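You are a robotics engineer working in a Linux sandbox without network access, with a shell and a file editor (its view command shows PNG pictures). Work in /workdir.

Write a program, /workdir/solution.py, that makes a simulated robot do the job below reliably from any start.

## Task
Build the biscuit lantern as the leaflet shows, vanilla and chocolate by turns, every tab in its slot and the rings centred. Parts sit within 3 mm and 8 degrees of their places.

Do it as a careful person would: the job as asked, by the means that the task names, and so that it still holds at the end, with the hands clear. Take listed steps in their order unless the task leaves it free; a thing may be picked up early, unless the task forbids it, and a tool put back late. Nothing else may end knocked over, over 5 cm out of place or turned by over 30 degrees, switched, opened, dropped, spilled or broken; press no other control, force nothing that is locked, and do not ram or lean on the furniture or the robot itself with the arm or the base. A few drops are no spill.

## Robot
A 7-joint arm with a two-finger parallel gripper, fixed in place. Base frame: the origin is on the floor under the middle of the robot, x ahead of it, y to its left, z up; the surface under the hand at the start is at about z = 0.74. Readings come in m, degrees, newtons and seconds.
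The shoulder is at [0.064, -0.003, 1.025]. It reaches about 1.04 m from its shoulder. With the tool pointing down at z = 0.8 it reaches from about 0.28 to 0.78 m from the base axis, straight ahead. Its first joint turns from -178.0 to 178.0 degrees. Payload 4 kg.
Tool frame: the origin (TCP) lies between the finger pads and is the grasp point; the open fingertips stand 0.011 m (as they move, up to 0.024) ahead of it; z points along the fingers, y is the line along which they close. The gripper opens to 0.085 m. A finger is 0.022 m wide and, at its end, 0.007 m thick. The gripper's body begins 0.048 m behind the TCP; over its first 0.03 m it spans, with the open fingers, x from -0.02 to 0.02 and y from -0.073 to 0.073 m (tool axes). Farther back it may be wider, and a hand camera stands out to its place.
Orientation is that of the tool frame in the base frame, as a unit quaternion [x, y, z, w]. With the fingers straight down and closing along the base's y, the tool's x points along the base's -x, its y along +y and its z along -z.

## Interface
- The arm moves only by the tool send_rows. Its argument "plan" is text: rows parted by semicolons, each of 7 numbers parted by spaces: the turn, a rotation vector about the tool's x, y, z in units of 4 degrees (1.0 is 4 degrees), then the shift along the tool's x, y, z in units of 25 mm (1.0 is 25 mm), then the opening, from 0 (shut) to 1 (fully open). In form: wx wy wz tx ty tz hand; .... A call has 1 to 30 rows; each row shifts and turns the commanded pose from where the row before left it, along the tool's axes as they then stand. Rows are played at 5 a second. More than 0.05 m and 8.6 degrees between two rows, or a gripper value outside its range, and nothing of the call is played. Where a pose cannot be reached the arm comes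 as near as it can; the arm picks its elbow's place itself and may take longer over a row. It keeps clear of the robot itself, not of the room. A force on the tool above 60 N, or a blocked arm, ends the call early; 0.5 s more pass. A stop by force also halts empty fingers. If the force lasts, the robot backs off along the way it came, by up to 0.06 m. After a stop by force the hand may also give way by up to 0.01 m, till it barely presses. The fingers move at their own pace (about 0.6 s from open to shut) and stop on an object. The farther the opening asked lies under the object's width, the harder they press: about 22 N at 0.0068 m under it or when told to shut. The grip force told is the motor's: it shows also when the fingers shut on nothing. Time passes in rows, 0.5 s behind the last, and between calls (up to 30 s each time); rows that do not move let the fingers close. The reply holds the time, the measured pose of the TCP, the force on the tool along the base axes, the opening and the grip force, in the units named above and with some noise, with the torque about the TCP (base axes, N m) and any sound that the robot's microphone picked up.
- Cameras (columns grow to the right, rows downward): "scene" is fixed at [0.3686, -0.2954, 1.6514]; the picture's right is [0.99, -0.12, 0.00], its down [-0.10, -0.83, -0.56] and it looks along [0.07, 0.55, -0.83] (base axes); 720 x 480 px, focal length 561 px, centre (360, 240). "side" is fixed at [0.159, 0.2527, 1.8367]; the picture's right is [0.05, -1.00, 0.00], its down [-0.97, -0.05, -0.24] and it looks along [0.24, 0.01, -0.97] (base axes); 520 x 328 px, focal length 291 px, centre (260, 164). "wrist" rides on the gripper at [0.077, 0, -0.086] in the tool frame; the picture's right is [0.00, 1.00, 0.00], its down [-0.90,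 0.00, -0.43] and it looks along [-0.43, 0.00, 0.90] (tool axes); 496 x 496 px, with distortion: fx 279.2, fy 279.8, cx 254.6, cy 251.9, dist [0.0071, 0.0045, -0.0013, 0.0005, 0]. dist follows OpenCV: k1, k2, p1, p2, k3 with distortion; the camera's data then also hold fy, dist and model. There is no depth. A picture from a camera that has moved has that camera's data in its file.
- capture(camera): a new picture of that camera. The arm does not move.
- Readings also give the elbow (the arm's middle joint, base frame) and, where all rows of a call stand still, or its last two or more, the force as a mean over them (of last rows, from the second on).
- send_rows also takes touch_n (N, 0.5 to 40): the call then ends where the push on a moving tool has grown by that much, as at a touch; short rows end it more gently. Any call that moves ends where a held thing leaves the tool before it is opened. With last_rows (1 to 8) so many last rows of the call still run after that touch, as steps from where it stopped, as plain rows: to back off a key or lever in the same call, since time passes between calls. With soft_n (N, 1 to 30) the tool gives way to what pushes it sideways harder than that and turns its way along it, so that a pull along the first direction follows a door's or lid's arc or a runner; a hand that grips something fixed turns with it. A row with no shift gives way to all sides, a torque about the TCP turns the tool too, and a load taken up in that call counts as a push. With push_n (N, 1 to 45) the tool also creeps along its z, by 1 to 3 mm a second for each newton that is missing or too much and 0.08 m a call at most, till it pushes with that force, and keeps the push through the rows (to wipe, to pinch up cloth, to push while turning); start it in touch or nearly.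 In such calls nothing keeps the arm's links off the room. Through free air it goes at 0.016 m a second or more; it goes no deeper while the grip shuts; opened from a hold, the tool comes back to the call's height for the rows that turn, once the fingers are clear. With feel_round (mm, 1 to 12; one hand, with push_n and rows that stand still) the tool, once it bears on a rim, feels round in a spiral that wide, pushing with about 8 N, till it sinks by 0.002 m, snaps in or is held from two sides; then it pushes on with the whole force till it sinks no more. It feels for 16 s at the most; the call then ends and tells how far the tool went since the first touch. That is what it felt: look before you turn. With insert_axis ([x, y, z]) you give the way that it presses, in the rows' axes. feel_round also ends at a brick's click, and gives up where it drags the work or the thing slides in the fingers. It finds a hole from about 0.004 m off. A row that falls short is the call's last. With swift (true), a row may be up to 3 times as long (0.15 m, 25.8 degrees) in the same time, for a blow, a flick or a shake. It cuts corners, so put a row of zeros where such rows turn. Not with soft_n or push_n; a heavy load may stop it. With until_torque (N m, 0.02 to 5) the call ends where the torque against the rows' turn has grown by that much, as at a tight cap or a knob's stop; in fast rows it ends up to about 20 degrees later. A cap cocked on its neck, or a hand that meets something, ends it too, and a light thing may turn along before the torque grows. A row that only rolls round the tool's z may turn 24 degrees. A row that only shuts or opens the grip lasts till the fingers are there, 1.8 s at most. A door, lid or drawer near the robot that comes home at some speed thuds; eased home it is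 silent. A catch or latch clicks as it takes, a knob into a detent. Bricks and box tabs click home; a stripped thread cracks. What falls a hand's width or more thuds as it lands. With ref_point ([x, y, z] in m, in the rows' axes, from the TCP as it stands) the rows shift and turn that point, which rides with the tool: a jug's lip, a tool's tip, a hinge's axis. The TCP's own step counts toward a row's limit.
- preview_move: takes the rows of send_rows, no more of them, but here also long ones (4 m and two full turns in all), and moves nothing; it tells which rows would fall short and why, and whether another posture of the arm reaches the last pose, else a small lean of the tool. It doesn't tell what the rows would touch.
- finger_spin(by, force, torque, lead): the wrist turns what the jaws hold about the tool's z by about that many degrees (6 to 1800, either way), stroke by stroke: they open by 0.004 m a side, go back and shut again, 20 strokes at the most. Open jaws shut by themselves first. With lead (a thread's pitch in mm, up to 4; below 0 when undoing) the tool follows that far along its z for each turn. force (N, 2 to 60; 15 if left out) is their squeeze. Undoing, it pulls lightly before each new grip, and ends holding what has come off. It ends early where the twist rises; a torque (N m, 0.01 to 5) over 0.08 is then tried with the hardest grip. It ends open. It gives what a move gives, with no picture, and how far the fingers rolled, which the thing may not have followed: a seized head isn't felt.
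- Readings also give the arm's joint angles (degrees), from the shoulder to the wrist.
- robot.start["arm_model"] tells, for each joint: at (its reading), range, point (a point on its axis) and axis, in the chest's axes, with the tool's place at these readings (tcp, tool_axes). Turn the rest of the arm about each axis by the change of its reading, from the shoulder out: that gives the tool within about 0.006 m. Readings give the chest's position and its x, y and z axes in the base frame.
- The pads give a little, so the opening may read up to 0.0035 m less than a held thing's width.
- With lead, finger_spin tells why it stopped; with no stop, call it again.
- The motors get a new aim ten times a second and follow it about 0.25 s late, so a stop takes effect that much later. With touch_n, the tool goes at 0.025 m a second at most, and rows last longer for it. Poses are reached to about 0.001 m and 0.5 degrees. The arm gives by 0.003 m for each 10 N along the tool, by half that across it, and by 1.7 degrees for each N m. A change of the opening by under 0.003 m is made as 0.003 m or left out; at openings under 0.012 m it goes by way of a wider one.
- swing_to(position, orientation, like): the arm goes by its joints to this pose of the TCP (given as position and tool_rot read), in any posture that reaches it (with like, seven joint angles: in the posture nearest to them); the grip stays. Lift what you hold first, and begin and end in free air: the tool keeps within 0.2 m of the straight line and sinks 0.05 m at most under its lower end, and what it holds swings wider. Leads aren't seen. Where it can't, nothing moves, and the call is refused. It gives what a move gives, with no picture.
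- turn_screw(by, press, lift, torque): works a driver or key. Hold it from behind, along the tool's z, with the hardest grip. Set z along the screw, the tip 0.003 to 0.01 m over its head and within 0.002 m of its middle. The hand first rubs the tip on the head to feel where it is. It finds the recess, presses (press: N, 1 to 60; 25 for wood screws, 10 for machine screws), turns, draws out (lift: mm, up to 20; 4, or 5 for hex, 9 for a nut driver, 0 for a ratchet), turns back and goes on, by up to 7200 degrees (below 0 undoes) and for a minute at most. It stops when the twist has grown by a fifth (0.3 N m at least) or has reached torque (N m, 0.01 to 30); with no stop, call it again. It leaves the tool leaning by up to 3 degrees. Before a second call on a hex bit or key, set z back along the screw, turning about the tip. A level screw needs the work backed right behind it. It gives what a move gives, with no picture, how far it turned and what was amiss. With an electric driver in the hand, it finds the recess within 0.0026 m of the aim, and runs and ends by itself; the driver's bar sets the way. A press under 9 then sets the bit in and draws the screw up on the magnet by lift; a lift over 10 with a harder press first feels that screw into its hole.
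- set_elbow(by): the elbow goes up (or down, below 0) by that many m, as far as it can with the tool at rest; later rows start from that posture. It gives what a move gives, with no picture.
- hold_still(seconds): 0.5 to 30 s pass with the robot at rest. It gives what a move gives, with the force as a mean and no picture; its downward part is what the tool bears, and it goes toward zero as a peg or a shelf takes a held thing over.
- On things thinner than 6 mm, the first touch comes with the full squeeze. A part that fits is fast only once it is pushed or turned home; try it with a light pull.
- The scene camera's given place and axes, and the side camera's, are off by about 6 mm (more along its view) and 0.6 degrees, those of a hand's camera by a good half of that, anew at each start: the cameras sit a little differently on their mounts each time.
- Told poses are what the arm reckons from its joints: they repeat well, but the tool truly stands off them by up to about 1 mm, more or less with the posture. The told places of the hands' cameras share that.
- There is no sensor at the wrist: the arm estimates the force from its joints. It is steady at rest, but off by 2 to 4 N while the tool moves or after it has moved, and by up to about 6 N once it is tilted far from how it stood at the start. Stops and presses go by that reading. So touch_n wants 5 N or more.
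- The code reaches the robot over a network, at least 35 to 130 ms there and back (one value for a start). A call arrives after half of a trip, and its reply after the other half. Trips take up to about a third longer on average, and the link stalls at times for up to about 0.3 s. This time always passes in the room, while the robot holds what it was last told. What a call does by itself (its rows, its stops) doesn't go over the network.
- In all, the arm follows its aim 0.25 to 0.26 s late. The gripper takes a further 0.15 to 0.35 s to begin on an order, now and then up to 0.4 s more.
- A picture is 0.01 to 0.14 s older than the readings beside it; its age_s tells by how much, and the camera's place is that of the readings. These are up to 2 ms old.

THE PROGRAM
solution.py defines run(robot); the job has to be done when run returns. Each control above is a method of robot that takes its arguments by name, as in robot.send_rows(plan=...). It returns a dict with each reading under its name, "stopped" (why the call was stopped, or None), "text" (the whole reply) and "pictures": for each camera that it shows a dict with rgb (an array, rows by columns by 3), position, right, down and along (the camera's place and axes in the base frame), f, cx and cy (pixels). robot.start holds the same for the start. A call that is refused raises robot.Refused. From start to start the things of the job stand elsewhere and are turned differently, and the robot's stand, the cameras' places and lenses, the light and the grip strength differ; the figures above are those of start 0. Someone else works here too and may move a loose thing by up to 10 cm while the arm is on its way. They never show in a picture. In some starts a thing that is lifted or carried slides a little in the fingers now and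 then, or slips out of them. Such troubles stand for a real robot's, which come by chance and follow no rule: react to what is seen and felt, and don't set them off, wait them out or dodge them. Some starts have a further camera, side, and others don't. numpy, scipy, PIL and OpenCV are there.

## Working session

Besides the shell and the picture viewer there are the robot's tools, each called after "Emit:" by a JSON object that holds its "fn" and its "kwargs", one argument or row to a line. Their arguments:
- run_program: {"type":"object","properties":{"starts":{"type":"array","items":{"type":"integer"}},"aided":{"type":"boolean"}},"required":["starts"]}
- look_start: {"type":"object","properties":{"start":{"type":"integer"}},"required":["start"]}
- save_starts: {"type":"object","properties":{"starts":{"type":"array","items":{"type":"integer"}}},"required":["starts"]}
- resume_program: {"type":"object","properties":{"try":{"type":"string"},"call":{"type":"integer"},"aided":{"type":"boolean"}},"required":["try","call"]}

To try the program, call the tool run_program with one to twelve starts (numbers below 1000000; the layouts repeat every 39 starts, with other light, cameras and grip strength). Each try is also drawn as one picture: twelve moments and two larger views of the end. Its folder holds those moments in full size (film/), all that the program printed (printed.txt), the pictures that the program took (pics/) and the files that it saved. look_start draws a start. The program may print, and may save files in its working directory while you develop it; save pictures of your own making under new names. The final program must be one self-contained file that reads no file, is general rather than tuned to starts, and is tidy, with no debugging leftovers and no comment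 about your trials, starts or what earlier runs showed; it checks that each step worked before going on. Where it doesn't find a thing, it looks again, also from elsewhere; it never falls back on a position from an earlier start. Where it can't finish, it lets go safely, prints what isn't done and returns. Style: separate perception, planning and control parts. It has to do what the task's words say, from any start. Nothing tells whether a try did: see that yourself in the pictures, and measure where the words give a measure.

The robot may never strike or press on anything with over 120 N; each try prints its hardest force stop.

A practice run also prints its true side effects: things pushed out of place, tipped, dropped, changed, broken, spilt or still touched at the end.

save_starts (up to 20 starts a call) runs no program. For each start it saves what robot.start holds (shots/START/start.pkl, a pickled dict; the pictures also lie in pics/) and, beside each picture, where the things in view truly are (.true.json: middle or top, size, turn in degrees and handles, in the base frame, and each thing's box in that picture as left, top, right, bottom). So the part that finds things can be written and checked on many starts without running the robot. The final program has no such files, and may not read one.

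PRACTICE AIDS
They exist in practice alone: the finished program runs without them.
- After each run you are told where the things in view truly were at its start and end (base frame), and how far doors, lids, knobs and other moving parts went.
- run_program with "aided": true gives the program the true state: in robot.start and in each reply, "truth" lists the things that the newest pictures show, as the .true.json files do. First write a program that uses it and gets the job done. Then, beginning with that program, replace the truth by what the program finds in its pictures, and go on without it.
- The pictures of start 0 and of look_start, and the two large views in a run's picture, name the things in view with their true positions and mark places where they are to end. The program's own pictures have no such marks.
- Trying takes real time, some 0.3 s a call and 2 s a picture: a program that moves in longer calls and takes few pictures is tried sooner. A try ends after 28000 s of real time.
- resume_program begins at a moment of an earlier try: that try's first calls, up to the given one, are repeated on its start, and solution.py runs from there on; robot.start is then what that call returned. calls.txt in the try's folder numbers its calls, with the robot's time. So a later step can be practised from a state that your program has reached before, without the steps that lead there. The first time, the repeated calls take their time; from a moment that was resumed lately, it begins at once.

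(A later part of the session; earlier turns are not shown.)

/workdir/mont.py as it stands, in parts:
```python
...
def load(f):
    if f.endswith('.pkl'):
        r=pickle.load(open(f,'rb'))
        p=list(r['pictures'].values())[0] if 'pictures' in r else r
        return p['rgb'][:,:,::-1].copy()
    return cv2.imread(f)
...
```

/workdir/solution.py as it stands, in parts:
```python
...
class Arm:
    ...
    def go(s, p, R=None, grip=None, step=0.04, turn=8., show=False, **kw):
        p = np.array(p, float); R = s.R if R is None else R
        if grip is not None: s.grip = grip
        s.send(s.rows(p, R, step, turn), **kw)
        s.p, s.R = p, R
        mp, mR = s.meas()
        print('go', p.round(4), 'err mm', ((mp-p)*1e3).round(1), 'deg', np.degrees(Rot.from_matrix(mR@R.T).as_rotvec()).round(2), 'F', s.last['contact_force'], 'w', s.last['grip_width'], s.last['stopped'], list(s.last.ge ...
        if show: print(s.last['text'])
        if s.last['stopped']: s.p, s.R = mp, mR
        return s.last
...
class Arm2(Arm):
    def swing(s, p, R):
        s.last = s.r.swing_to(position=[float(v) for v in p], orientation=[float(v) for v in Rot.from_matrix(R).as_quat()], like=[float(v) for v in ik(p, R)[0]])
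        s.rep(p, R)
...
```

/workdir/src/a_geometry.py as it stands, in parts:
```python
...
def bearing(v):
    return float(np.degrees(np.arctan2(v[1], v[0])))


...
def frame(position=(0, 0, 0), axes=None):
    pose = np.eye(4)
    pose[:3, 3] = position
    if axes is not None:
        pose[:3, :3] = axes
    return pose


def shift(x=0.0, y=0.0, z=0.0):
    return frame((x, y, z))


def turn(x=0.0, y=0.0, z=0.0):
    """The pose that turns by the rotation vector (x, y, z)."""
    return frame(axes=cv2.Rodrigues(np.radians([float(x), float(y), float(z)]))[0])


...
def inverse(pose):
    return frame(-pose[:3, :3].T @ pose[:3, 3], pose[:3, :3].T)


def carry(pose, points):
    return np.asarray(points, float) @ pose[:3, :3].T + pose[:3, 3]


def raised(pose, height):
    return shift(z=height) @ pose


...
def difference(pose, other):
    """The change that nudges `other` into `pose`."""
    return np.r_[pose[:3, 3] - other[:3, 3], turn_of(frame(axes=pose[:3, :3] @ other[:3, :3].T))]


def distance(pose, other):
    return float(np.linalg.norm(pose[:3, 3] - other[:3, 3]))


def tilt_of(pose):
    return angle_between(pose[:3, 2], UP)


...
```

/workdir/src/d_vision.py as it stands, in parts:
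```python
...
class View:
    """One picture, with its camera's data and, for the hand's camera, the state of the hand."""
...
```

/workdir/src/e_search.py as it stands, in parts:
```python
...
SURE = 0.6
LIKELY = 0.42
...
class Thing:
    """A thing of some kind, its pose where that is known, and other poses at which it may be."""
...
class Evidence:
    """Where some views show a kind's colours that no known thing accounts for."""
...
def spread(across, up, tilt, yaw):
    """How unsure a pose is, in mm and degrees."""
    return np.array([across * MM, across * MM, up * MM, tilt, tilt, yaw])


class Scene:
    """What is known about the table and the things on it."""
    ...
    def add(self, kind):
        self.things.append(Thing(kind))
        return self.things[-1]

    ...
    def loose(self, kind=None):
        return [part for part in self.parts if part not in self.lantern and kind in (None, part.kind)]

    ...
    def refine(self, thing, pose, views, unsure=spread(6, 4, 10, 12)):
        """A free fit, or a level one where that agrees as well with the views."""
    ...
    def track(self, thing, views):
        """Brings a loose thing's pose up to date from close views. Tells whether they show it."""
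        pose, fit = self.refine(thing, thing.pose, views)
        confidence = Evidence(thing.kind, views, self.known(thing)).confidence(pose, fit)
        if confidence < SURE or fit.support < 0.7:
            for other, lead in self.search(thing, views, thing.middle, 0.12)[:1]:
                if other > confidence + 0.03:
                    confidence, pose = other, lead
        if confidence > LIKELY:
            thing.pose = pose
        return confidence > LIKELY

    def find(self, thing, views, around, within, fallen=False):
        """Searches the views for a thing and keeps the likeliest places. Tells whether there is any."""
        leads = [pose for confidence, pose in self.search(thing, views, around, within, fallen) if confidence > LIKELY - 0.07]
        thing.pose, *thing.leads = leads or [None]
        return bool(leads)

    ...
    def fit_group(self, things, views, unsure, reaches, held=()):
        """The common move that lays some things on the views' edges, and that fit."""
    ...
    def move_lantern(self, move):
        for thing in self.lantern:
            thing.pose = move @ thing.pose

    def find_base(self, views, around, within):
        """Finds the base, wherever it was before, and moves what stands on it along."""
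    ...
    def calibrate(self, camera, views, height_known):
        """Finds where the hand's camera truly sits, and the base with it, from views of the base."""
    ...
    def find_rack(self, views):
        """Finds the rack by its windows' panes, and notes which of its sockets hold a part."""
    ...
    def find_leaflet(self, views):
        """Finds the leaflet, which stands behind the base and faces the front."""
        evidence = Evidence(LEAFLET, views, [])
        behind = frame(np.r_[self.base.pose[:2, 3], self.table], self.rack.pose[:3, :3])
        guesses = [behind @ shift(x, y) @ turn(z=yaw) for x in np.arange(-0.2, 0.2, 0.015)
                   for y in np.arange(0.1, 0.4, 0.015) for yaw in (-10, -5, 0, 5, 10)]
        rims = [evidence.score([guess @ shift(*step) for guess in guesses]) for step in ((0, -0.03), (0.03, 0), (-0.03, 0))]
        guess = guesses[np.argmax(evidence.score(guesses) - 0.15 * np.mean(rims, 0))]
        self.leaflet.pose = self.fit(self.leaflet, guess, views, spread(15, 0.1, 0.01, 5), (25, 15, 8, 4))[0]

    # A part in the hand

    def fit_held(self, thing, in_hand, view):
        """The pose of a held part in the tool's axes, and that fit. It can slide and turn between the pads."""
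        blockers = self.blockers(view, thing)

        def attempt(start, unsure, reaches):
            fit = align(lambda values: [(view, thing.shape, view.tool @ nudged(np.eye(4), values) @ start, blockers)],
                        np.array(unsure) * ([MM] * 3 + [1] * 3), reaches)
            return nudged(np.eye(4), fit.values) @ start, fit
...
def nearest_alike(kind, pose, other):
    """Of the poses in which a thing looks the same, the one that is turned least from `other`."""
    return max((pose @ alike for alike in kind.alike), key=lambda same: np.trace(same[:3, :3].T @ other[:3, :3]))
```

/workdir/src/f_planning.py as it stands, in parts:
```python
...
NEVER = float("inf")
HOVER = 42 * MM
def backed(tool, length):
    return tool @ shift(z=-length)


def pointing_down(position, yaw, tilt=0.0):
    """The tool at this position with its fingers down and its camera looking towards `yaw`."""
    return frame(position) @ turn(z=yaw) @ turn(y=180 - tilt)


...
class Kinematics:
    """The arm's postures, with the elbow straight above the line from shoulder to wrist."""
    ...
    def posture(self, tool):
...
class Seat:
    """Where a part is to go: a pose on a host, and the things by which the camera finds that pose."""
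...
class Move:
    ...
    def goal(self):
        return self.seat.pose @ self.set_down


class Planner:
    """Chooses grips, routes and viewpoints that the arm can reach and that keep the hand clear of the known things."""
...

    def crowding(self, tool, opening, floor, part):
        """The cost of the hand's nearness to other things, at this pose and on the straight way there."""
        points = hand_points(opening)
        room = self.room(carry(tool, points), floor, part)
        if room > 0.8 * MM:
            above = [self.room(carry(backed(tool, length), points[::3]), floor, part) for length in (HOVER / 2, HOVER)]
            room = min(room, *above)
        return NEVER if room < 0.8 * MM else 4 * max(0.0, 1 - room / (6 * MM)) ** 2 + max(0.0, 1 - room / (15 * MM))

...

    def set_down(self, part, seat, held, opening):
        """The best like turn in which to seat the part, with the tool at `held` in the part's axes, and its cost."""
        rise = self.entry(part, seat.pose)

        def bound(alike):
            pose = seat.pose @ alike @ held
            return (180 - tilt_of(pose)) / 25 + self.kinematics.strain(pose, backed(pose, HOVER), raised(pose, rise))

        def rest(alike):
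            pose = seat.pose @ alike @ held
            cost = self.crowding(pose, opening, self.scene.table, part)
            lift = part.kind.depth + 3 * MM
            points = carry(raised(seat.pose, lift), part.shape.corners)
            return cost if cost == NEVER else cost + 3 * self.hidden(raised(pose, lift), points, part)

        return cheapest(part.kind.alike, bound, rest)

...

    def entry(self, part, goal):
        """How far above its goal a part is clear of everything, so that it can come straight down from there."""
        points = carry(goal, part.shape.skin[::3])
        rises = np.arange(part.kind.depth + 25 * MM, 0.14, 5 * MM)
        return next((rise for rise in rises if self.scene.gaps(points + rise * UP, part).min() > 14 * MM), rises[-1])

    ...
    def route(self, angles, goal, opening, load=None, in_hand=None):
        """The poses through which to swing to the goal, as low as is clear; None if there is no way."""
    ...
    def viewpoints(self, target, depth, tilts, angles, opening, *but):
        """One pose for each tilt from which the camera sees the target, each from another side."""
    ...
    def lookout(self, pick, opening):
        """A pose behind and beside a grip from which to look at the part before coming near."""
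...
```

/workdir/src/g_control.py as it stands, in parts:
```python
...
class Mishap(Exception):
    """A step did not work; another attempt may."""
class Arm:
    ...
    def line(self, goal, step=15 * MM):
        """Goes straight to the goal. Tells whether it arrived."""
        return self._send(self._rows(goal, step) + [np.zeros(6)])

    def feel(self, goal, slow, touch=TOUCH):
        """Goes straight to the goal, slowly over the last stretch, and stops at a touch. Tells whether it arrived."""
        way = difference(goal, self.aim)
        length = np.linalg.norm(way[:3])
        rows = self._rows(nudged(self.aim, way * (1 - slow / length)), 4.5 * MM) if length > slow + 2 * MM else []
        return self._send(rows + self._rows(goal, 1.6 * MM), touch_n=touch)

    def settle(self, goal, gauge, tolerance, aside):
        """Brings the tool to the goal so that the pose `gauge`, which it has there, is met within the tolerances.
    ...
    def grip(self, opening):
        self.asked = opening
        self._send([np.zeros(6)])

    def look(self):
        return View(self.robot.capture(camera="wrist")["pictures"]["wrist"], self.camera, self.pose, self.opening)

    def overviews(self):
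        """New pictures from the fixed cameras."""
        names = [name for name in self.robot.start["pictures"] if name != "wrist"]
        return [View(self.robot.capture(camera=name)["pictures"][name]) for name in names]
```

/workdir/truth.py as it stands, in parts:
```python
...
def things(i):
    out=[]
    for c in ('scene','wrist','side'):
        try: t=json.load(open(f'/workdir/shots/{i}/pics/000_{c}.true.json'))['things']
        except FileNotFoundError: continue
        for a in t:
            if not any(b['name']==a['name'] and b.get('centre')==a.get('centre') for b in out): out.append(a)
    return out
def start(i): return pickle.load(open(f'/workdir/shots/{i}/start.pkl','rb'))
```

```bash
cd /workdir; python3 - <<'E'
s=open('src/e_search.py').read()
s=s.replace('''        if confidence > LIKELY:
            thing.pose = pose
''','''        if confidence > LIKELY:
            thing.pose = nearest_alike(thing.kind, pose, thing.pose)
''')
s=s.replace('''    # A part in the hand
''','''    def follow(self, seat, views, held=()):
        """Brings a seat's pose up to date from views of its landmarks. Tells whether they show these."""
        move, fit = self.fit_group(seat.landmarks, views, spread(1.5, 1, 0.05, 0.7), (5, 3, 2, 2), held)
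        if fit.support < 0.55:
            wide = self.fit_group(seat.landmarks, views, spread(8, 1, 0.05, 5), (20, 12, 7, 4, 2, 2), held)
            move, fit = wide if wide[1].support > fit.support + 0.15 else (move, fit)
        if fit.support > 0.4 and seat.host in self.lantern:
            self.move_lantern(move)
        elif fit.support > 0.4:
            seat.host.pose = move @ seat.host.pose
        return fit.support > 0.4

    def seated(self, part, seat, views):
        """Measures a part that should be in its seat. Tells whether it is there, within the task's bounds."""
        pose, fit = self.refine(part, seat.pose, views, spread(2, 1.5, 2, 3))
        error = difference(pose @ shift(*part.shape.middle), seat.pose @ shift(*part.shape.middle))
        is_round = len(part.kind.alike) > 6
        angle = np.linalg.norm(error[3:5] if is_round else error[3:])
        there = fit.support > 0.45 and np.linalg.norm(error[:2]) < 2 * MM and abs(error[2]) < 2.5 * MM and angle < 6
        part.pose = frame(np.r_[pose[:2, 3], seat.pose[2, 3]], seat.pose[:3, :3]) if there and is_round else pose
        return there

    # A part in the hand
''')
open('src/e_search.py','w').write(s)
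E
cat > src/h_job.py <<'E'
# ======================================================================================================================
# The job
# ======================================================================================================================

ATTEMPTS = 9
PECKS = [(0, 0), (0, 1), (0, -1), (0, 0), (0.87, 0.5), (-0.87, -0.5), (0, 0), (-0.87, 0.5), (0.87, -0.5), (0, 2), (0, -2)]


class Failure(Exception):
    """The job cannot be finished."""


def leaflet_steps(scene):
    """The seats of the lantern, in the leaflet's order. The base's x axis points to the front."""
    base, (roof,) = scene.base, scene.loose(ROOF)
    slots = [turn(z=60 * k) @ shift(SLOT_RADIUS * MM) @ turn(z=90) for k in range(6)]
    seats = [Seat(CANDLE, base, shift(z=-BASE_THICKNESS * MM))]
    seats += [Seat(WINDOWS[FLAVOURS[k % 2]], base, slots[k]) for k in (0, 2, 4, 1, 3, 5)]
    seats += [Seat(ROOF, base, shift(z=(WINDOW_HEIGHT + ROOF_THICKNESS) * MM))]
    seats += [Seat(kind, roof, shift(z=(k + 1) * RING_THICKNESS * MM)) for k, kind in enumerate(RINGS)]
    seats += [Seat(LEAVES[FLAVOURS[1 - k % 2]], roof, slots[k]) for k in range(6)]
    return seats + [Seat(FINIAL, scene.loose(RINGS[-1])[0], turn(z=90), [roof])]


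class Builder:
    """Does the job step by step, and checks each step by sight and touch."""

    def __init__(self, robot):
        self.arm = Arm(robot)
        self.scene = Scene()
        self.kinematics = Kinematics(robot.start)
        eye = carry(inverse(self.arm.pose), robot.start["pictures"]["wrist"]["position"])
        self.planner = Planner(self.scene, self.kinematics, eye)
        self.seats = []
        self.move = None
        self.in_hand = None

    # Getting about

    def travel(self, goal):
        stops = self.planner.route(self.arm.angles, goal, self.arm.opening, self.move and self.move.part, self.in_hand)
        if stops is None:
            raise Mishap("there is no clear way for the hand")
        for stop in stops:
            arrived = self.arm.swing(stop, self.kinematics.posture(stop))
            self.check_load()
            if not arrived and not self.arm.line(stop):
                self.check_load()
                raise Mishap("the arm was stopped on its way")

    def look_from(self, poses):
        views = []
        for pose in poses:
            self.travel(pose)
            views.append(self.arm.look())
        return views

    def look_at(self, target, depth, tilts, *but):
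        return self.look_from(self.planner.viewpoints(target, depth, tilts, self.arm.angles, self.arm.opening, *but))

    # Finding things

    def sweep(self, azimuth, spread_):
        fan = self.planner.fan(azimuth, spread_)
        self.travel(fan[0])
        views = []
        for pose in fan:
            if not self.arm.swing(pose, self.kinematics.posture(pose)):
                self.travel(pose)
            views.append(self.arm.look())
        return views

    def survey(self):
        """Finds the base, the rack, the leaflet and the loose parts, and calibrates the hand's camera on the base."""
        scene, arm, centre = self.scene, self.arm, self.kinematics.shoulder
        rough = Scene()
        seen = any(rough.find_base([view], centre, 0.8) for view in arm.overviews())
        azimuth = self.kinematics.azimuth((rough.base.pose if seen else arm.pose)[:3, 3])
        arm.line(raised(arm.aim, max(0.0, scene.table + 0.35 - arm.aim[2, 3])))
        arm.grip(FULL_OPENING)
        for width in (54, 108) if seen else (108,):
            views = self.sweep(azimuth, width)
            if scene.find_base(views, centre, 0.8) and scene.calibrate(arm.camera, views, False) and scene.find_rack(views):
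                break
        else:
            raise Failure("the base and the rack were not found")
        scene.find_leaflet(views)
        close = self.look_at(scene.base.pose[:3, 3], 0.11, (25, -25, 25, -25, 0), *scene.lantern)
        if not scene.calibrate(arm.camera, views + close, True):
            scene.find_base(close, scene.base.middle, 0.15)
            if not scene.calibrate(arm.camera, close, True):
                raise Failure("the base could not be measured")
        scene.find_rack(views)
        scene.base.pose = scene.plate.pose = nearest_alike(BASE, scene.base.pose, scene.rack.pose @ turn(z=-90))
        for part in scene.loose():
            if part not in scene.racked:
                scene.find(part, views, scene.base.middle, 0.52)

    def hunt(self, part, around, fallen):
        """Looks for a part near a point, then at its other leads, then all over the table."""
        scene, leads = self.scene, part.leads
        self.arm.grip(FULL_OPENING)
        part.pose = None
        for spot in [] if around is None else [around] + [lead[:3, 3] for lead in leads[:2]]:
            views = self.look_at(np.r_[spot[:2], scene.table + 0.02], 0.17, (0, 0, 15))
            if views and scene.find(part, views, spot, 0.2, fallen, SURE - 0.1):
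                return
        views = self.sweep(self.kinematics.azimuth(scene.base.middle), 81)
        if not scene.find(part, views, scene.base.middle, 0.65, True):
            raise Mishap(f"the {part.kind.name} was not found")

    def find_lantern(self):
        """Looks for the lantern when it is not where it was."""
        around = self.scene.base.pose[:3, 3]
        views = self.look_at(around, 0.24, (0, 15), *self.scene.lantern)
        if not self.scene.find_base(views, around, 0.2):
            raise Mishap("the base is out of sight")

    # Taking

    def choose(self, seat, failed):
        """The best move of any fitting part towards the seat: straight there, or to a socket to change the grip."""
        parts = self.scene.loose(seat.kind)
        for part in parts:
            if part.pose is None:
                self.hunt(part, None, True)
        moves = [move for part in parts if (move := self.planner.move(part, seat, failed))]
        if not moves:
            moves = [move for part in parts if (move := self.planner.detour(part, seat, failed))]
        if not moves:
            for part in parts:
                self.hunt(part, part.middle, True)
            raise Mishap(f"there is no way to take the {seat.kind.name}")
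        return min(moves, key=lambda move: move.cost)

    def confirm(self, part):
        """Takes a picture and measures the part in it; gives up this attempt if it is not where it was thought."""
        before, view = part.pose, self.arm.look()
        if not self.scene.track(part, [view]):
            self.hunt(part, part.middle, True)
            raise Mishap(f"the {part.kind.name} was not where it was seen")
        change = difference(part.pose @ shift(*part.shape.middle), before @ shift(*part.shape.middle))
        if np.linalg.norm(change[:3]) > 6 * MM or np.linalg.norm(change[3:]) > 14:
            raise Mishap(f"the {part.kind.name} has moved")
        return view

    def take(self, move, failed):
        arm, part = self.arm, move.part
        arm.grip(move.grip.approach_opening)
        self.travel(self.planner.lookout(move.pick, arm.opening))
        views = [self.confirm(part)]
        self.travel(backed(move.pick, HOVER))
        views.append(self.confirm(part))
        part.pose = self.scene.refine(part, part.pose, views, spread(2, 2, 4, 5))[0]
        hover = backed(move.pick, HOVER)
        arm.settle(hover, hover, (1.5 * MM, 0.6 * MM), 4 * MM * hover[:3, 1])
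        arm.feel(move.pick, 6 * MM)
        short = (move.pick[:3, 3] - arm.pose[:3, 3]) @ move.pick[:3, 2]
        if short < 3 * MM:
            if arm.stopped:
                arm.line(backed(arm.aim, 1.5 * MM))
            arm.grip(0.0)
        if short >= 3 * MM or not -4.5 * MM < arm.opening - move.grip.width < 2.5 * MM:
            failed.append(move.pick)
            arm.grip(move.grip.approach_opening)
            arm.line(hover)
            raise Mishap(f"the fingers did not get hold of the {part.kind.name}")
        self.move, self.in_hand = move, inverse(move.grip.tool)
        self.origin = Seat(part.kind, Thing(part.kind, part.pose @ move.taken), np.eye(4))
        part.pose = None
        arm.line(raised(arm.aim, HOVER), 7 * MM)
        self.check_load()

    def check_load(self):
        """Makes sure that a held part is still in the fingers, and looks for it if not."""
        if self.move is None:
            return
        if self.arm.stopped:
            self.arm.grip(0.0)
        if self.arm.opening < self.move.grip.width * 0.8 - 2.5 * MM:
            part, last = self.move.part, carry(self.arm.pose @ self.in_hand, self.move.part.shape.middle)
            self.move = self.in_hand = None
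            self.arm.line(raised(self.arm.aim, 30 * MM))
            part.leads = []
            self.hunt(part, last, True)
            raise Mishap(f"the {part.kind.name} slipped out of the fingers")

    # Setting down

    def tool_for(self, rise, offset=(0, 0)):
        return raised(self.move.goal @ shift(*offset), rise) @ inverse(self.in_hand)

    def sight(self):
        """Measures the held part and its seat in one picture, so that the camera's errors cancel."""
        move, view = self.move, self.arm.look()
        in_hand, fit = self.scene.fit_held(move.part, self.in_hand, view)
        if fit.support > 0.4:
            self.in_hand = in_hand
        if not self.scene.follow(move.seat, [view], [(move.part.shape, self.in_hand)]) and move.seat.host in self.scene.lantern:
            self.find_lantern()
            return False
        return True

    def approach(self):
        """Carries the part to just above its seat."""
        move = self.move
        for _ in range(3):
            rise = self.planner.entry(move.part, move.seat.pose)
            self.travel(self.tool_for(rise))
            before = self.tool_for(0)
            seen = self.sight()
            change = difference(self.tool_for(0), before)
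            if seen and np.linalg.norm(change[:3]) < 5 * MM and np.linalg.norm(change[3:]) < 5:
                self.arm.line(self.tool_for(rise))
                self.arm.feel(self.tool_for(move.part.kind.depth + 3 * MM), 0.0)
                self.check_load()
                return
            move.set_down, cost = self.planner.set_down(move.part, move.seat, inverse(self.in_hand), move.grip.release_opening, -MM)
            if cost == NEVER:
                break
        raise Mishap(f"the {move.part.kind.name} cannot be seated as it is held")

    def insert(self):
        """Lowers the part gently into its seat; where it lands on a rim, lifts it and tries a little to one side."""
        arm, kind = self.arm, self.move.part.kind
        for count, peck in enumerate(PECKS):
            if peck == (0, 0) and not self.sight():
                return False
            offset = kind.play * peck
            above = self.tool_for(kind.depth + 3 * MM, offset)
            gauge = above @ self.in_hand
            outward = gauge[:3, 1] * np.sign(gauge[:3, 1] @ (gauge[:3, 3] - self.scene.base.middle) + MM)
            aside = 4 * MM * (outward if len(kind.alike) == 2 else np.array([1.0, 1.0, 0.0]))
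            arm.settle(above, gauge, kind.play * 0.45, aside)
            self.check_load()
            arm.feel(raised(arm.aim, -kind.depth - 4.2 * MM), 0.03, Arm.TOUCH + count // 3)
            self.check_load()
            left = (arm.pose @ self.in_hand)[2, 3] - self.move.goal[2, 3]
            if left < (min(3 * MM, kind.depth * 0.45) if kind.depth else 4 * MM):
                return True
            arm.line(raised(arm.aim, kind.depth + 3 * MM - left), 5 * MM)
            self.check_load()
        return False

    def let_go(self):
        move, arm = self.move, self.arm
        move.part.pose = arm.pose @ self.in_hand
        self.move = self.in_hand = None
        arm.grip(move.grip.release_opening)
        arm.line(backed(arm.aim, HOVER), 8 * MM)

    def put_back(self):
        """Returns a held part to where it was taken from, or else sets it down as low as it goes."""
        move = self.move
        move.seat, move.set_down = self.origin, np.eye(4)
        try:
            self.travel(self.tool_for(HOVER))
        except Mishap:
            if self.move is None:
                return
        self.arm.feel(raised(self.arm.aim, self.origin.pose[2, 3] - MM - (self.arm.pose @ self.in_hand)[2, 3]), 20 * MM)
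        self.let_go()

    def inspect(self, part, seat):
        """Whether the part sits in its seat, by a picture from where the hand is or else by two more."""
        views = [self.arm.look()]
        self.scene.follow(seat, views)
        if self.scene.seated(part, seat, views):
            return True
        self.arm.grip(FULL_OPENING)
        views = self.look_at(carry(seat.pose, part.shape.middle), 0.1, (0, 20), part)
        return self.scene.follow(seat, views) and self.scene.seated(part, seat, views)

    # The steps

    def fill(self, seat):
        failed = []
        for _ in range(ATTEMPTS):
            try:
                move = self.choose(seat, failed)
                self.take(move, failed)
                self.approach()
                if not self.insert():
                    raise Mishap(f"the {seat.kind.name} does not go into its seat")
                self.let_go()
                if move.seat is seat and self.inspect(move.part, seat):
                    seat.part = move.part
                    self.scene.lantern.append(move.part)
                    return
            except Mishap as mishap:
                print(f"Trying again: {mishap}.")
                if self.move:
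                    self.put_back()
        raise Failure(f"the {seat.kind.name} could not be put in its place")

    def review(self, seats, depth):
        """Looks at filled seats from two sides, and frees those whose part is not in place."""
        self.arm.grip(FULL_OPENING)
        middle = np.mean([carry(seat.pose, seat.kind.shape.middle) for seat in seats], 0)
        views = self.look_at(middle, depth, (0, 0), *self.scene.lantern)
        if not self.scene.follow(seats[0], views):
            self.find_lantern()
        for seat in seats:
            if not self.scene.seated(seat.part, seat, views) and not self.inspect(seat.part, seat):
                self.scene.lantern.remove(seat.part)
                seat.part = None
        return all(seat.part for seat in seats)

    def centre_roof(self, roof, windows):
        """Sets the roof's seat where its slots best meet the windows' upper tabs as they truly stand."""
        top, back = (0, 0, WINDOW_HEIGHT * MM), inverse(self.scene.base.pose)
        errors = [seat.local[:3, 1] * (seat.local[:3, 1] @ (carry(back @ seat.part.pose, top) - carry(seat.local, top)))
                  for seat in windows]
        roof.local = shift(*(2 * np.mean(errors, 0)[:2]), roof.local[2, 3])

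    def complete(self, seats, depth):
        for _ in range(3):
            for seat in seats:
                if seat.part is None:
                    self.fill(seat)
            if self.review(seats, depth):
                return
        raise Failure("parts do not stay in their places")

    def build(self):
        self.survey()
        self.seats = leaflet_steps(self.scene)
        self.complete(self.seats[:7], 0.11)
        self.centre_roof(self.seats[7], self.seats[1:7])
        self.fill(self.seats[7])
        self.complete(self.seats[8:], 0.11)

    def withdraw(self):
        """Lets go of anything held and takes the hand clear of the work."""
        if self.move:
            self.put_back()
        self.arm.line(raised(self.arm.aim, 20 * MM))


def run(robot):
    builder = Builder(robot)
    try:
        builder.build()
    except (Failure, Mishap, robot.Refused) as trouble:
        missing = [seat.kind.name for seat in builder.seats if seat.part is None]
        print(f"Not done: {trouble}. Not in place: {', '.join(missing) or 'all parts'}.")
    builder.withdraw()
E
python3 - <<'E'
s=open('/workdir/src/e_search.py').read()
s=s.replace('''    def find(self, thing, views, around, within, fallen=False):''','''    def find(self, thing, views, around, within, fallen=False, least=LIKELY - 0.07):''')
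s=s.replace("if confidence > LIKELY - 0.07]","if confidence > least]")
open('/workdir/src/e_search.py','w').write(s)
s=open('/workdir/src/f_planning.py').read()
s=s.replace("def crowding(self, tool, opening, floor, part):","def crowding(self, tool, opening, floor, part, least=0.8 * MM):")
s=s.replace("        if room > 0.8 * MM:","        if room > least:").replace("return NEVER if room < 0.8 * MM else","return NEVER if room < least else")
s=s.replace("def set_down(self, part, seat, held, opening):","def set_down(self, part, seat, held, opening, least=0.8 * MM):")
s=s.replace("self.crowding(pose, opening, self.scene.table, part)","self.crowding(pose, opening, self.scene.table, part, least)")
s=s.replace('''    def entry(self''','''    def detour(self, part, seat, failed):
        """The best move of the part to an empty socket from which another grip takes it to the seat, or None."""
        scene, lying, moves = self.scene, part.pose, []
        stands = [scene.holder] if part.kind is FINIAL else scene.sockets if part in scene.racked else []
        for stand in stands:
            if all(other.pose is None or distance(other.pose, stand.pose) > 20 * MM for other in scene.parts):
                for yaw in (0, 45, 90, 135) if part.kind is FINIAL else (0,):
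                    first = self.move(part, Seat(part.kind, stand, turn(z=yaw)), failed)
                    if first:
                        part.pose = first.goal
                        second = self.move(part, seat)
                        part.pose = lying
                        moves += [(first.cost + second.cost, first)] if second else []
        return min(moves, key=lambda pair: pair[0], default=(0, None))[1]

    def entry(self''')
open('/workdir/src/f_planning.py','w').write(s)
E
cat > hook.py <<'E'


# ---- development hooks (not part of the program)
import pickle as _pk, time as _tm, traceback as _tb, builtins as _bi, os as _os
np.set_printoptions(precision=2, suppress=True, linewidth=200)
_G = {'n': 0, 'clock': 0, 'log': None, 'cap': 0, 'B': None, 'rec': []}
def _log(*a):
    if _G['log'] is None: _G['log'] = open(_G.get('logname', 'log.txt'), 'w')
    _bi.print('%3d %5.0f' % (_G['n'], _G['clock']), *a, file=_G['log'], flush=True)
def print(*a):
    _log('>>', *a); _bi.print(_G['n'], *a)
def _sh(p): return None if p is None else '%s y%.1f t%.1f' % ((p[:3, 3]*1e3).round(1), bearing(p[:3, 0]), tilt_of(p))
def _d(a, b): return (difference(a, b)*([1e3]*3+[1]*3)).round(1)
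def _l(a, b): return _d(inverse(b)@a, np.eye(4))
class _Rec:
    def __init__(s, r): s.r = r; s.start = r.start; s.Refused = r.Refused
    def __getattr__(s, name):
        def f(**kw):
            try: o = getattr(s.r, name)(**kw)
            except s.r.Refused as e:
                _log('REFUSED', name, e); raise
            _G['n'] += 1; _G['clock'] = o.get('clock', _G['clock'])
            if o.get('stopped'): _log('   stop', name, o['stopped'][:90], o['contact_force'], o['grip_width'])
            return o
        return f
def _wrap(cls, name, after):
    f = getattr(cls, name)
    def g(self, *a, **k):
        t = _tm.process_time(); pre = a[0].pose if a and isinstance(a[0], (Thing, Seat)) else None
        r = f(self, *a, **k); after(self, r, pre, _tm.process_time()-t, *a, **k); return r
    setattr(cls, name, g)
_look = Arm.look
def _look2(self):
    pic = self.robot.capture(camera='wrist')['pictures']['wrist']; B = _G['B']
    v = View(pic, self.camera, self.pose, self.opening); v.n = _G['n']
    _pk.dump(dict(pic={k: x for k, x in pic.items() if k != 'rgb'}, jpg=cv2.imencode('.png', pic['rgb'])[1] if _os.path.exists('/workdir/KEEP') else None, tool=self.pose, opening=self.opening, corr=self.camera.correction,
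                  casts=self.camera.casts, things=[t.pose for t in B.scene.things], table=B.scene.table, in_hand=B.in_hand,
                  lantern=[B.scene.things.index(t) for t in B.scene.lantern], load=B.move and B.scene.things.index(B.move.part)), open('v%04d.pkl' % v.n, 'wb'))
    return v
Arm.look = _look2
_refine = Scene.refine
def _refine2(self, *a, **k):
    r = _refine(self, *a, **k); _G['fit'] = r[1]; return r
Scene.refine = _refine2
_conf = Evidence.confidence
def _conf2(self, p, f):
    c = _conf(self, p, f); _G.setdefault('conf', []).append((round(c, 2), round(float(f.support), 2))); return c
Evidence.confidence = _conf2
def _pc():
    c = _G.pop('conf', []); return c[:1]+sorted(c[1:])[::-1][:2]
_fg = Scene.fit_group
def _fg2(self, *a, **k):
    r = _fg(self, *a, **k); _G['gfit'] = r[1]; return r
Scene.fit_group = _fg2
_wrap(Scene, 'track', lambda s, r, pre, t, th, v: _log(' track', r, _pc(), _l(th.pose, pre), '%.1fs' % t))
_wrap(Scene, 'find', lambda s, r, pre, t, th, *a: _log(' find', th.kind.name, _sh(th.pose), _pc(), '%.1fs' % t))
_wrap(Scene, 'find_base', lambda s, r, pre, t, *a: _log(' base', r, _sh(s.base.pose), _pc()))
_wrap(Scene, 'calibrate', lambda s, r, pre, t, c, *a: _log(' calib', r, _d(c.correction, np.eye(4)), _sh(s.base.pose)))
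_wrap(Scene, 'find_rack', lambda s, r, pre, t, *a: _log(' rack', r, _sh(s.rack.pose)))
_wrap(Scene, 'follow', lambda s, r, pre, t, seat, *a: _log(' follow', r, '%.2f' % _G['gfit'].support, _l(seat.pose, pre), '%.1fs' % t))
_wrap(Scene, 'seated', lambda s, r, pre, t, p, seat, v: _log(' seated', p.kind.name, r, '%.2f' % _G['fit'].support, _l(p.pose, seat.pose)))
_wrap(Scene, 'fit_held', lambda s, r, pre, t, p, ih, v: _log(' held', '%.2f' % r[1].support, _d(r[0], ih), '%.1fs' % t))
_wrap(Builder, 'choose', lambda s, r, pre, t, seat, f: _log('CHOOSE', seat.kind.name, _sh(r.part.pose), 'w%.0f' % (r.grip.width*1e3), 'cost %.1f' % r.cost, 'lean %.0f/%.0f' % (180-tilt_of(r.pick), 180-tilt_of(r.goal@r.grip.tool)),
      s.kinematics.posture(r.pick)[3:].astype(int), s.kinematics.posture(r.goal@r.grip.tool)[3:].astype(int), '' if r.seat is seat else 'DETOUR', '%.1fs' % t))
_wrap(Planner, 'route', lambda s, r, pre, t, *a: (r is None or len(r) > 1 or t > 1) and _log(' route', r and [round(p[2, 3], 3) for p in r], '%.1fs' % t))
_wrap(Arm, 'settle', lambda s, r, pre, t, goal, gauge, *a: _log(' settle', _l(s.pose@inverse(goal)@gauge, gauge)))
_wrap(Arm, 'feel', lambda s, r, pre, t, goal, *a: _log(' feel', r, _d(s.pose, goal)[:3], 'left %.1f' % (1e3*((s.pose@_G['B'].in_hand)[2, 3]-_G['B'].move.goal[2, 3])) if _G['B'].move else ''))
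_wrap(Arm, 'grip', lambda s, r, pre, t, o: o == 0 and _log(' shut %.1f' % (s.opening*1e3)))
_wrap(Arm, 'swing', lambda s, r, pre, t, goal, post: (not r or np.abs(s.angles-post).max() > 4) and _log(' swing', r, s.angles, post))
_fill = Builder.fill
def _fill2(self, seat):
    S = self.scene
    _pk.dump(dict(things=[t.pose for t in S.things], table=S.table, lantern=[S.things.index(t) for t in S.lantern], corr=self.arm.camera.correction, casts=self.arm.camera.casts, n=_G['n'],
                  seats=[(x.local, x.part and S.things.index(x.part)) for x in self.seats], angles=self.arm.angles), open('state%04d.pkl' % _G['n'], 'wb'))
    _log('==== STEP', self.seats.index(seat), seat.kind.name); _fill(self, seat)
Builder.fill = _fill2
_init = Builder.__init__
def _init2(self, robot):
    _init(self, robot); _G['B'] = self
Builder.__init__ = _init2
def _restore(B, f):
    st = _pk.load(open(f, 'rb')); S = B.scene; B.seats = leaflet_steps(S)
    for t, p in zip(S.things, st['things']): t.pose = p
    S.table = st['table']; S.lantern = [S.things[i] for i in st['lantern']]; B.arm.camera.correction = st['corr']; B.arm.camera.casts = st['casts']; _G['n'] = st['n']
    for x, (l, p) in zip(B.seats, st['seats']): x.local = l; x.part = p and S.things[p]
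_run = run
def run(robot):
    t0 = _tm.time()
    if RESUME:
        n = int(RESUME.split('start')[1].split('/')[0]); st0 = _pk.load(open('/workdir/shots/%d/start.pkl' % (n % 39), 'rb'))
        class R2: pass
        r = _Rec(robot); r.start = dict(robot.start); r.start['arm_model'] = st0['arm_model']; r.start.setdefault('chest position', st0['chest position'])
        if 'position' not in r.start: r.start.update(robot.hold_still(seconds=0.5))
        r.start['pictures'] = dict(st0['pictures'], wrist=robot.capture(camera='wrist')['pictures']['wrist'])
        global leaflet_steps
        _steps = leaflet_steps
        def sv(self):
            global leaflet_steps
            _restore(self, '/workdir/runs/'+RESUME); seats = self.seats; leaflet_steps = lambda s: seats
        Builder.survey = sv
        _f2 = Builder.fill
        Builder.fill = lambda self, seat: seat.part or _f2(self, seat)
    else: r = _Rec(robot)
    try: _run(r)
    except Exception: _log(_tb.format_exc()); raise
    _log('END real %.0f cpu %.0f' % (_tm.time()-t0, _tm.process_time()))
E
cat > mk.sh <<'E'
#!/bin/bash
# ./mk.sh            dev build;  ./mk.sh final;  ./mk.sh 012_start0/state0100.pkl
cd /workdir; cat src/*.py > solution.py
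if [ "$1" != final ]; then echo "RESUME = '$1'" >> solution.py; cat hook.py >> solution.py; fi
python3 -m py_compile solution.py
E
chmod +x mk.sh; df -h /workdir | tail -1; cat > t_p.py <<'E'
from t_s import *
for n in map(int,sys.argv[1:]):
    corr,T=pickle.load(open('sv%d.pkl'%n,'rb'));S=Scene()
    used=set()
    for t in S.things:
        for i,(k,p) in enumerate(T):
            if k==t.kind.name and i not in used: t.pose=p;used.add(i);break
    S.base.pose=S.plate.pose=nearest_alike(BASE,S.base.pose,S.rack.pose@turn(z=-90))
    K=Kinematics(truth.start(n));P=Planner(S,K,np.array([.077,0,-.086]));seats=leaflet_steps(S)
    for seat in seats:
        t=time.time();ms=[m for p in S.loose(seat.kind) if (m:=P.move(p,seat))]
        if not ms: print(n,seat.kind.name,'NONE',round(time.time()-t,1));p=S.loose(seat.kind)[0]
        else:
            m=min(ms,key=lambda m:m.cost);p=m.part;t1=time.time()-t;t=time.time()
            pick=m.pick;p.pose=None;r=P.route(K.posture(raised(pick,HOVER)),raised(m.goal,P.entry(p,m.goal))@m.grip.tool,m.grip.width,p,inverse(m.grip.tool))
            print(n,seat.kind.name,'w%.0f cost %.1f lean %.0f/%.0f'%(m.grip.width*1e3,m.cost,180-tilt_of(pick),180-tilt_of(m.goal@m.grip.tool)),K.posture(pick)[3:].astype(int),K.posture(m.goal@m.grip.tool)[3:].astype(int),'entry %.0f'%(P.entry(p,m.goal)*1e3),r and [round(q[2,3],2).item() for q in r],'%.1f+%.1fs'%(t1,time.time()-t))
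        p.pose=seat.pose;S.lantern.append(p)
E
export OMP_NUM_THREADS=1; python3 t_p.py 29 2>&1 | tail -22
```

```text
/dev/vda        252G  1.9G   80G   3% /
29 candle w37 cost 1.1 lean 0/0 [  79    0   50 -114] [87  0 46  6] entry 37 [0.96, 0.83] 3.4+0.3s
29 vanilla window w7 cost 0.2 lean 0/0 [ 35   0  80 112] [95  0 48 96] entry 36 [0.94, 0.88] 0.6+0.1s
29 vanilla window w7 cost 1.0 lean 16/16 [ 36  15  73 108] [  93  -18   38 -119] entry 36 [0.97, 0.88] 0.4+0.2s
29 vanilla window w7 cost 2.3 lean 32/32 [ 38  32  65 101] [111  68  21  77] entry 36 [0.97, 0.88] 0.2+0.2s
29 chocolate window w7 cost 0.4 lean 0/0 [ 58   0  67 -65] [ 89   0  51 -18] entry 106 [0.98, 0.95] 0.7+0.1s
29 chocolate window w7 cost 0.4 lean 0/0 [ 44   0  75 121] [ 73   0  59 -84] entry 106 [0.98, 0.95] 0.7+0.1s
29 chocolate window w7 cost 1.2 lean 8/8 [ 34   6  76 -57] [99 -7 39 39] entry 106 [0.98, 0.95] 0.4+0.1s
29 roof w46 cost 0.6 lean 0/0 [108   0  32 -16] [92  0 52 96] entry 31 [0.91, 0.9] 0.5+0.3s
29 largest ring w80 cost 2.3 lean 0/0 [ 51   0  64 121] [83  0 57  6] entry 25 [0.96, 0.9] 4.4+0.2s
29 large ring w70 cost 1.3 lean 0/0 [ 44   0  68 -52] [82  0 59  6] entry 25 [0.94, 0.91] 4.0+0.2s
29 middle ring w57 cost 1.8 lean 18/0 [44 12 81 40] [81  0 61  6] entry 25 [0.96, 0.93] 3.2+0.1s
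29 small ring w43 cost 2.8 lean 30/0 [120  81  27  28] [80  0 63  6] entry 25 [1.0, 0.94] 3.5+0.2s
29 smallest ring w29 cost 2.9 lean 0/0 [77  0 50  7] [79  0 65  6] entry 25 [0.98, 0.95] 5.2+0.1s
29 chocolate leaf w34 cost 1.9 lean 0/0 [68  0 57 35] [94  0 53  6] entry 47 [0.99, 0.93] 2.2+0.2s
29 vanilla leaf w34 cost 1.7 lean 0/0 [79  0 51 37] [  87    0   57 -108] entry 47 [0.93] 3.1+0.1s
29 chocolate leaf w34 cost 1.7 lean 0/0 [49  0 68 40] [ 74   0  63 -49] entry 47 [0.93] 1.9+0.1s
29 vanilla leaf w34 cost 1.7 lean 0/0 [90  0 44 30] [69  0 65  5] entry 47 [1.02, 0.93] 1.5+0.2s
29 chocolate leaf w34 cost 1.7 lean 0/0 [77  0 51 27] [77  0 61 61] entry 47 [1.06, 0.93] 0.9+0.3s
29 vanilla leaf w34 cost 1.7 lean 0/0 [63  0 59 44] [ 89   0  55 121] entry 47 [0.99, 0.93] 1.2+0.2s
29 finial w32 cost 11.7 lean 45/40 [69 19 88 -6] [123  78  15 -96] entry 41 [0.99] 0.5+0.1s
```

```bash
cd /workdir; ./mk.sh
```

```text
(no output)
```

Emit:
{"fn": "run_program", "kwargs": {
  "starts": [4]
}}

```text
start 4: the program ran to its end; ended at 591 s after 265 calls; force stops 0; side effects: none; picture: runs/012_start4/film.png
truly, at the start (base frame, m): vanilla window biscuit middle [0.553, -0.083, 0.799], turned -89.0 degrees; chocolate leaf biscuit middle [0.418, -0.086, 0.775], turned -89.0 degrees; chocolate window biscuit middle [0.488, -0.085, 0.799], turned -89.0 degrees; vanilla leaf biscuit middle [0.358, -0.087, 0.775], turned -89.0 degrees; vanilla window biscuit middle [0.555, -0.168, 0.799], turned -89.0 degrees; chocolate leaf biscuit middle [0.42, -0.171, 0.775], turned -89.0 degrees; chocolate window biscuit middle [0.49, -0.17, 0.799], turned -89.0 degrees; vanilla leaf biscuit middle [0.36, -0.172, 0.775], turned -89.0 degrees; vanilla window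 biscuit middle [0.557, -0.253, 0.799], turned -89.0 degrees; chocolate leaf biscuit middle [0.422, -0.256, 0.775], turned -89.0 degrees; chocolate window biscuit middle [0.492, -0.255, 0.799], turned -89.0 degrees; vanilla leaf biscuit middle [0.362, -0.257, 0.775], turned -89.0 degrees; battery candle middle [0.315, -0.078, 0.774], turned -41.0 degrees; roof biscuit middle [0.367, 0.357, 0.757], turned -92.0 degrees; largest ring biscuit middle [0.537, 0.309, 0.755], turned -7.0 degrees; large ring biscuit middle [0.615, 0.43, 0.755], turned -175.0 degrees
truly, at the end (base frame, m): vanilla window biscuit middle [0.429, -0.034, 0.754], turned -136.0 degrees; chocolate leaf biscuit middle [0.418, -0.087, 0.775], turned -88.0 degrees; chocolate window biscuit middle [0.488, -0.085, 0.799], turned -89.0 degrees; vanilla leaf biscuit middle [0.358, -0.087, 0.775], turned -89.0 degrees; vanilla window biscuit middle [0.468, -0.004, 0.75], turned -85.0 degrees; chocolate leaf biscuit middle [0.42, -0.171, 0.775], turned -89.0 degrees; chocolate window biscuit middle [0.49, -0.17, 0.799], turned -89.0 degrees; vanilla leaf biscuit middle [0.36, -0.172, 0.775], turned -89.0 degrees; vanilla window biscuit middle [0.423, 0.1, 0.801], turned -90.0 degrees; chocolate leaf biscuit middle [0.422, -0.256, 0.775], turned -89.0 degrees; chocolate window biscuit middle [0.492, -0.255, 0.799], turned -89.0 degrees; vanilla leaf biscuit middle [0.362, -0.257, 0.775], turned -89.0 degrees; battery candle middle [0.47, 0.101, 0.776], turned -81.0 degrees; roof biscuit middle [0.367, 0.357, 0.757], turned -92.0 degrees; largest ring biscuit middle [0.537, 0.309, 0.755], turned -7.0 degrees; large ring biscuit middle [0.615, 0.43, 0.755], turned -175.0 degrees
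63 Trying again: the vanilla window has moved.
68 Trying again: the vanilla window has moved.
73 Trying again: the vanilla window has moved.
123 Trying again: there is no way to take the vanilla window.
154 Trying again: the vanilla window has moved.
159 Trying again: the vanilla window has moved.
173 Trying again: there is no way to take the vanilla window.
178 Trying again: the vanilla window has moved.
213 Trying again: the vanilla window has moved.
227 Trying again: there is no way to take the vanilla window.
264 Trying again: the vanilla window was not where it was seen.
264 Not done: the vanilla window could not be put in its place. Not in place: vanilla window, vanilla window, chocolate window, chocolate window, chocolate window, roof, largest ring, large ring, middle ring, small ring, smallest ring, chocolate leaf, vanilla leaf, chocolate leaf, vanilla leaf, chocolate leaf, vanilla leaf, finial.
```

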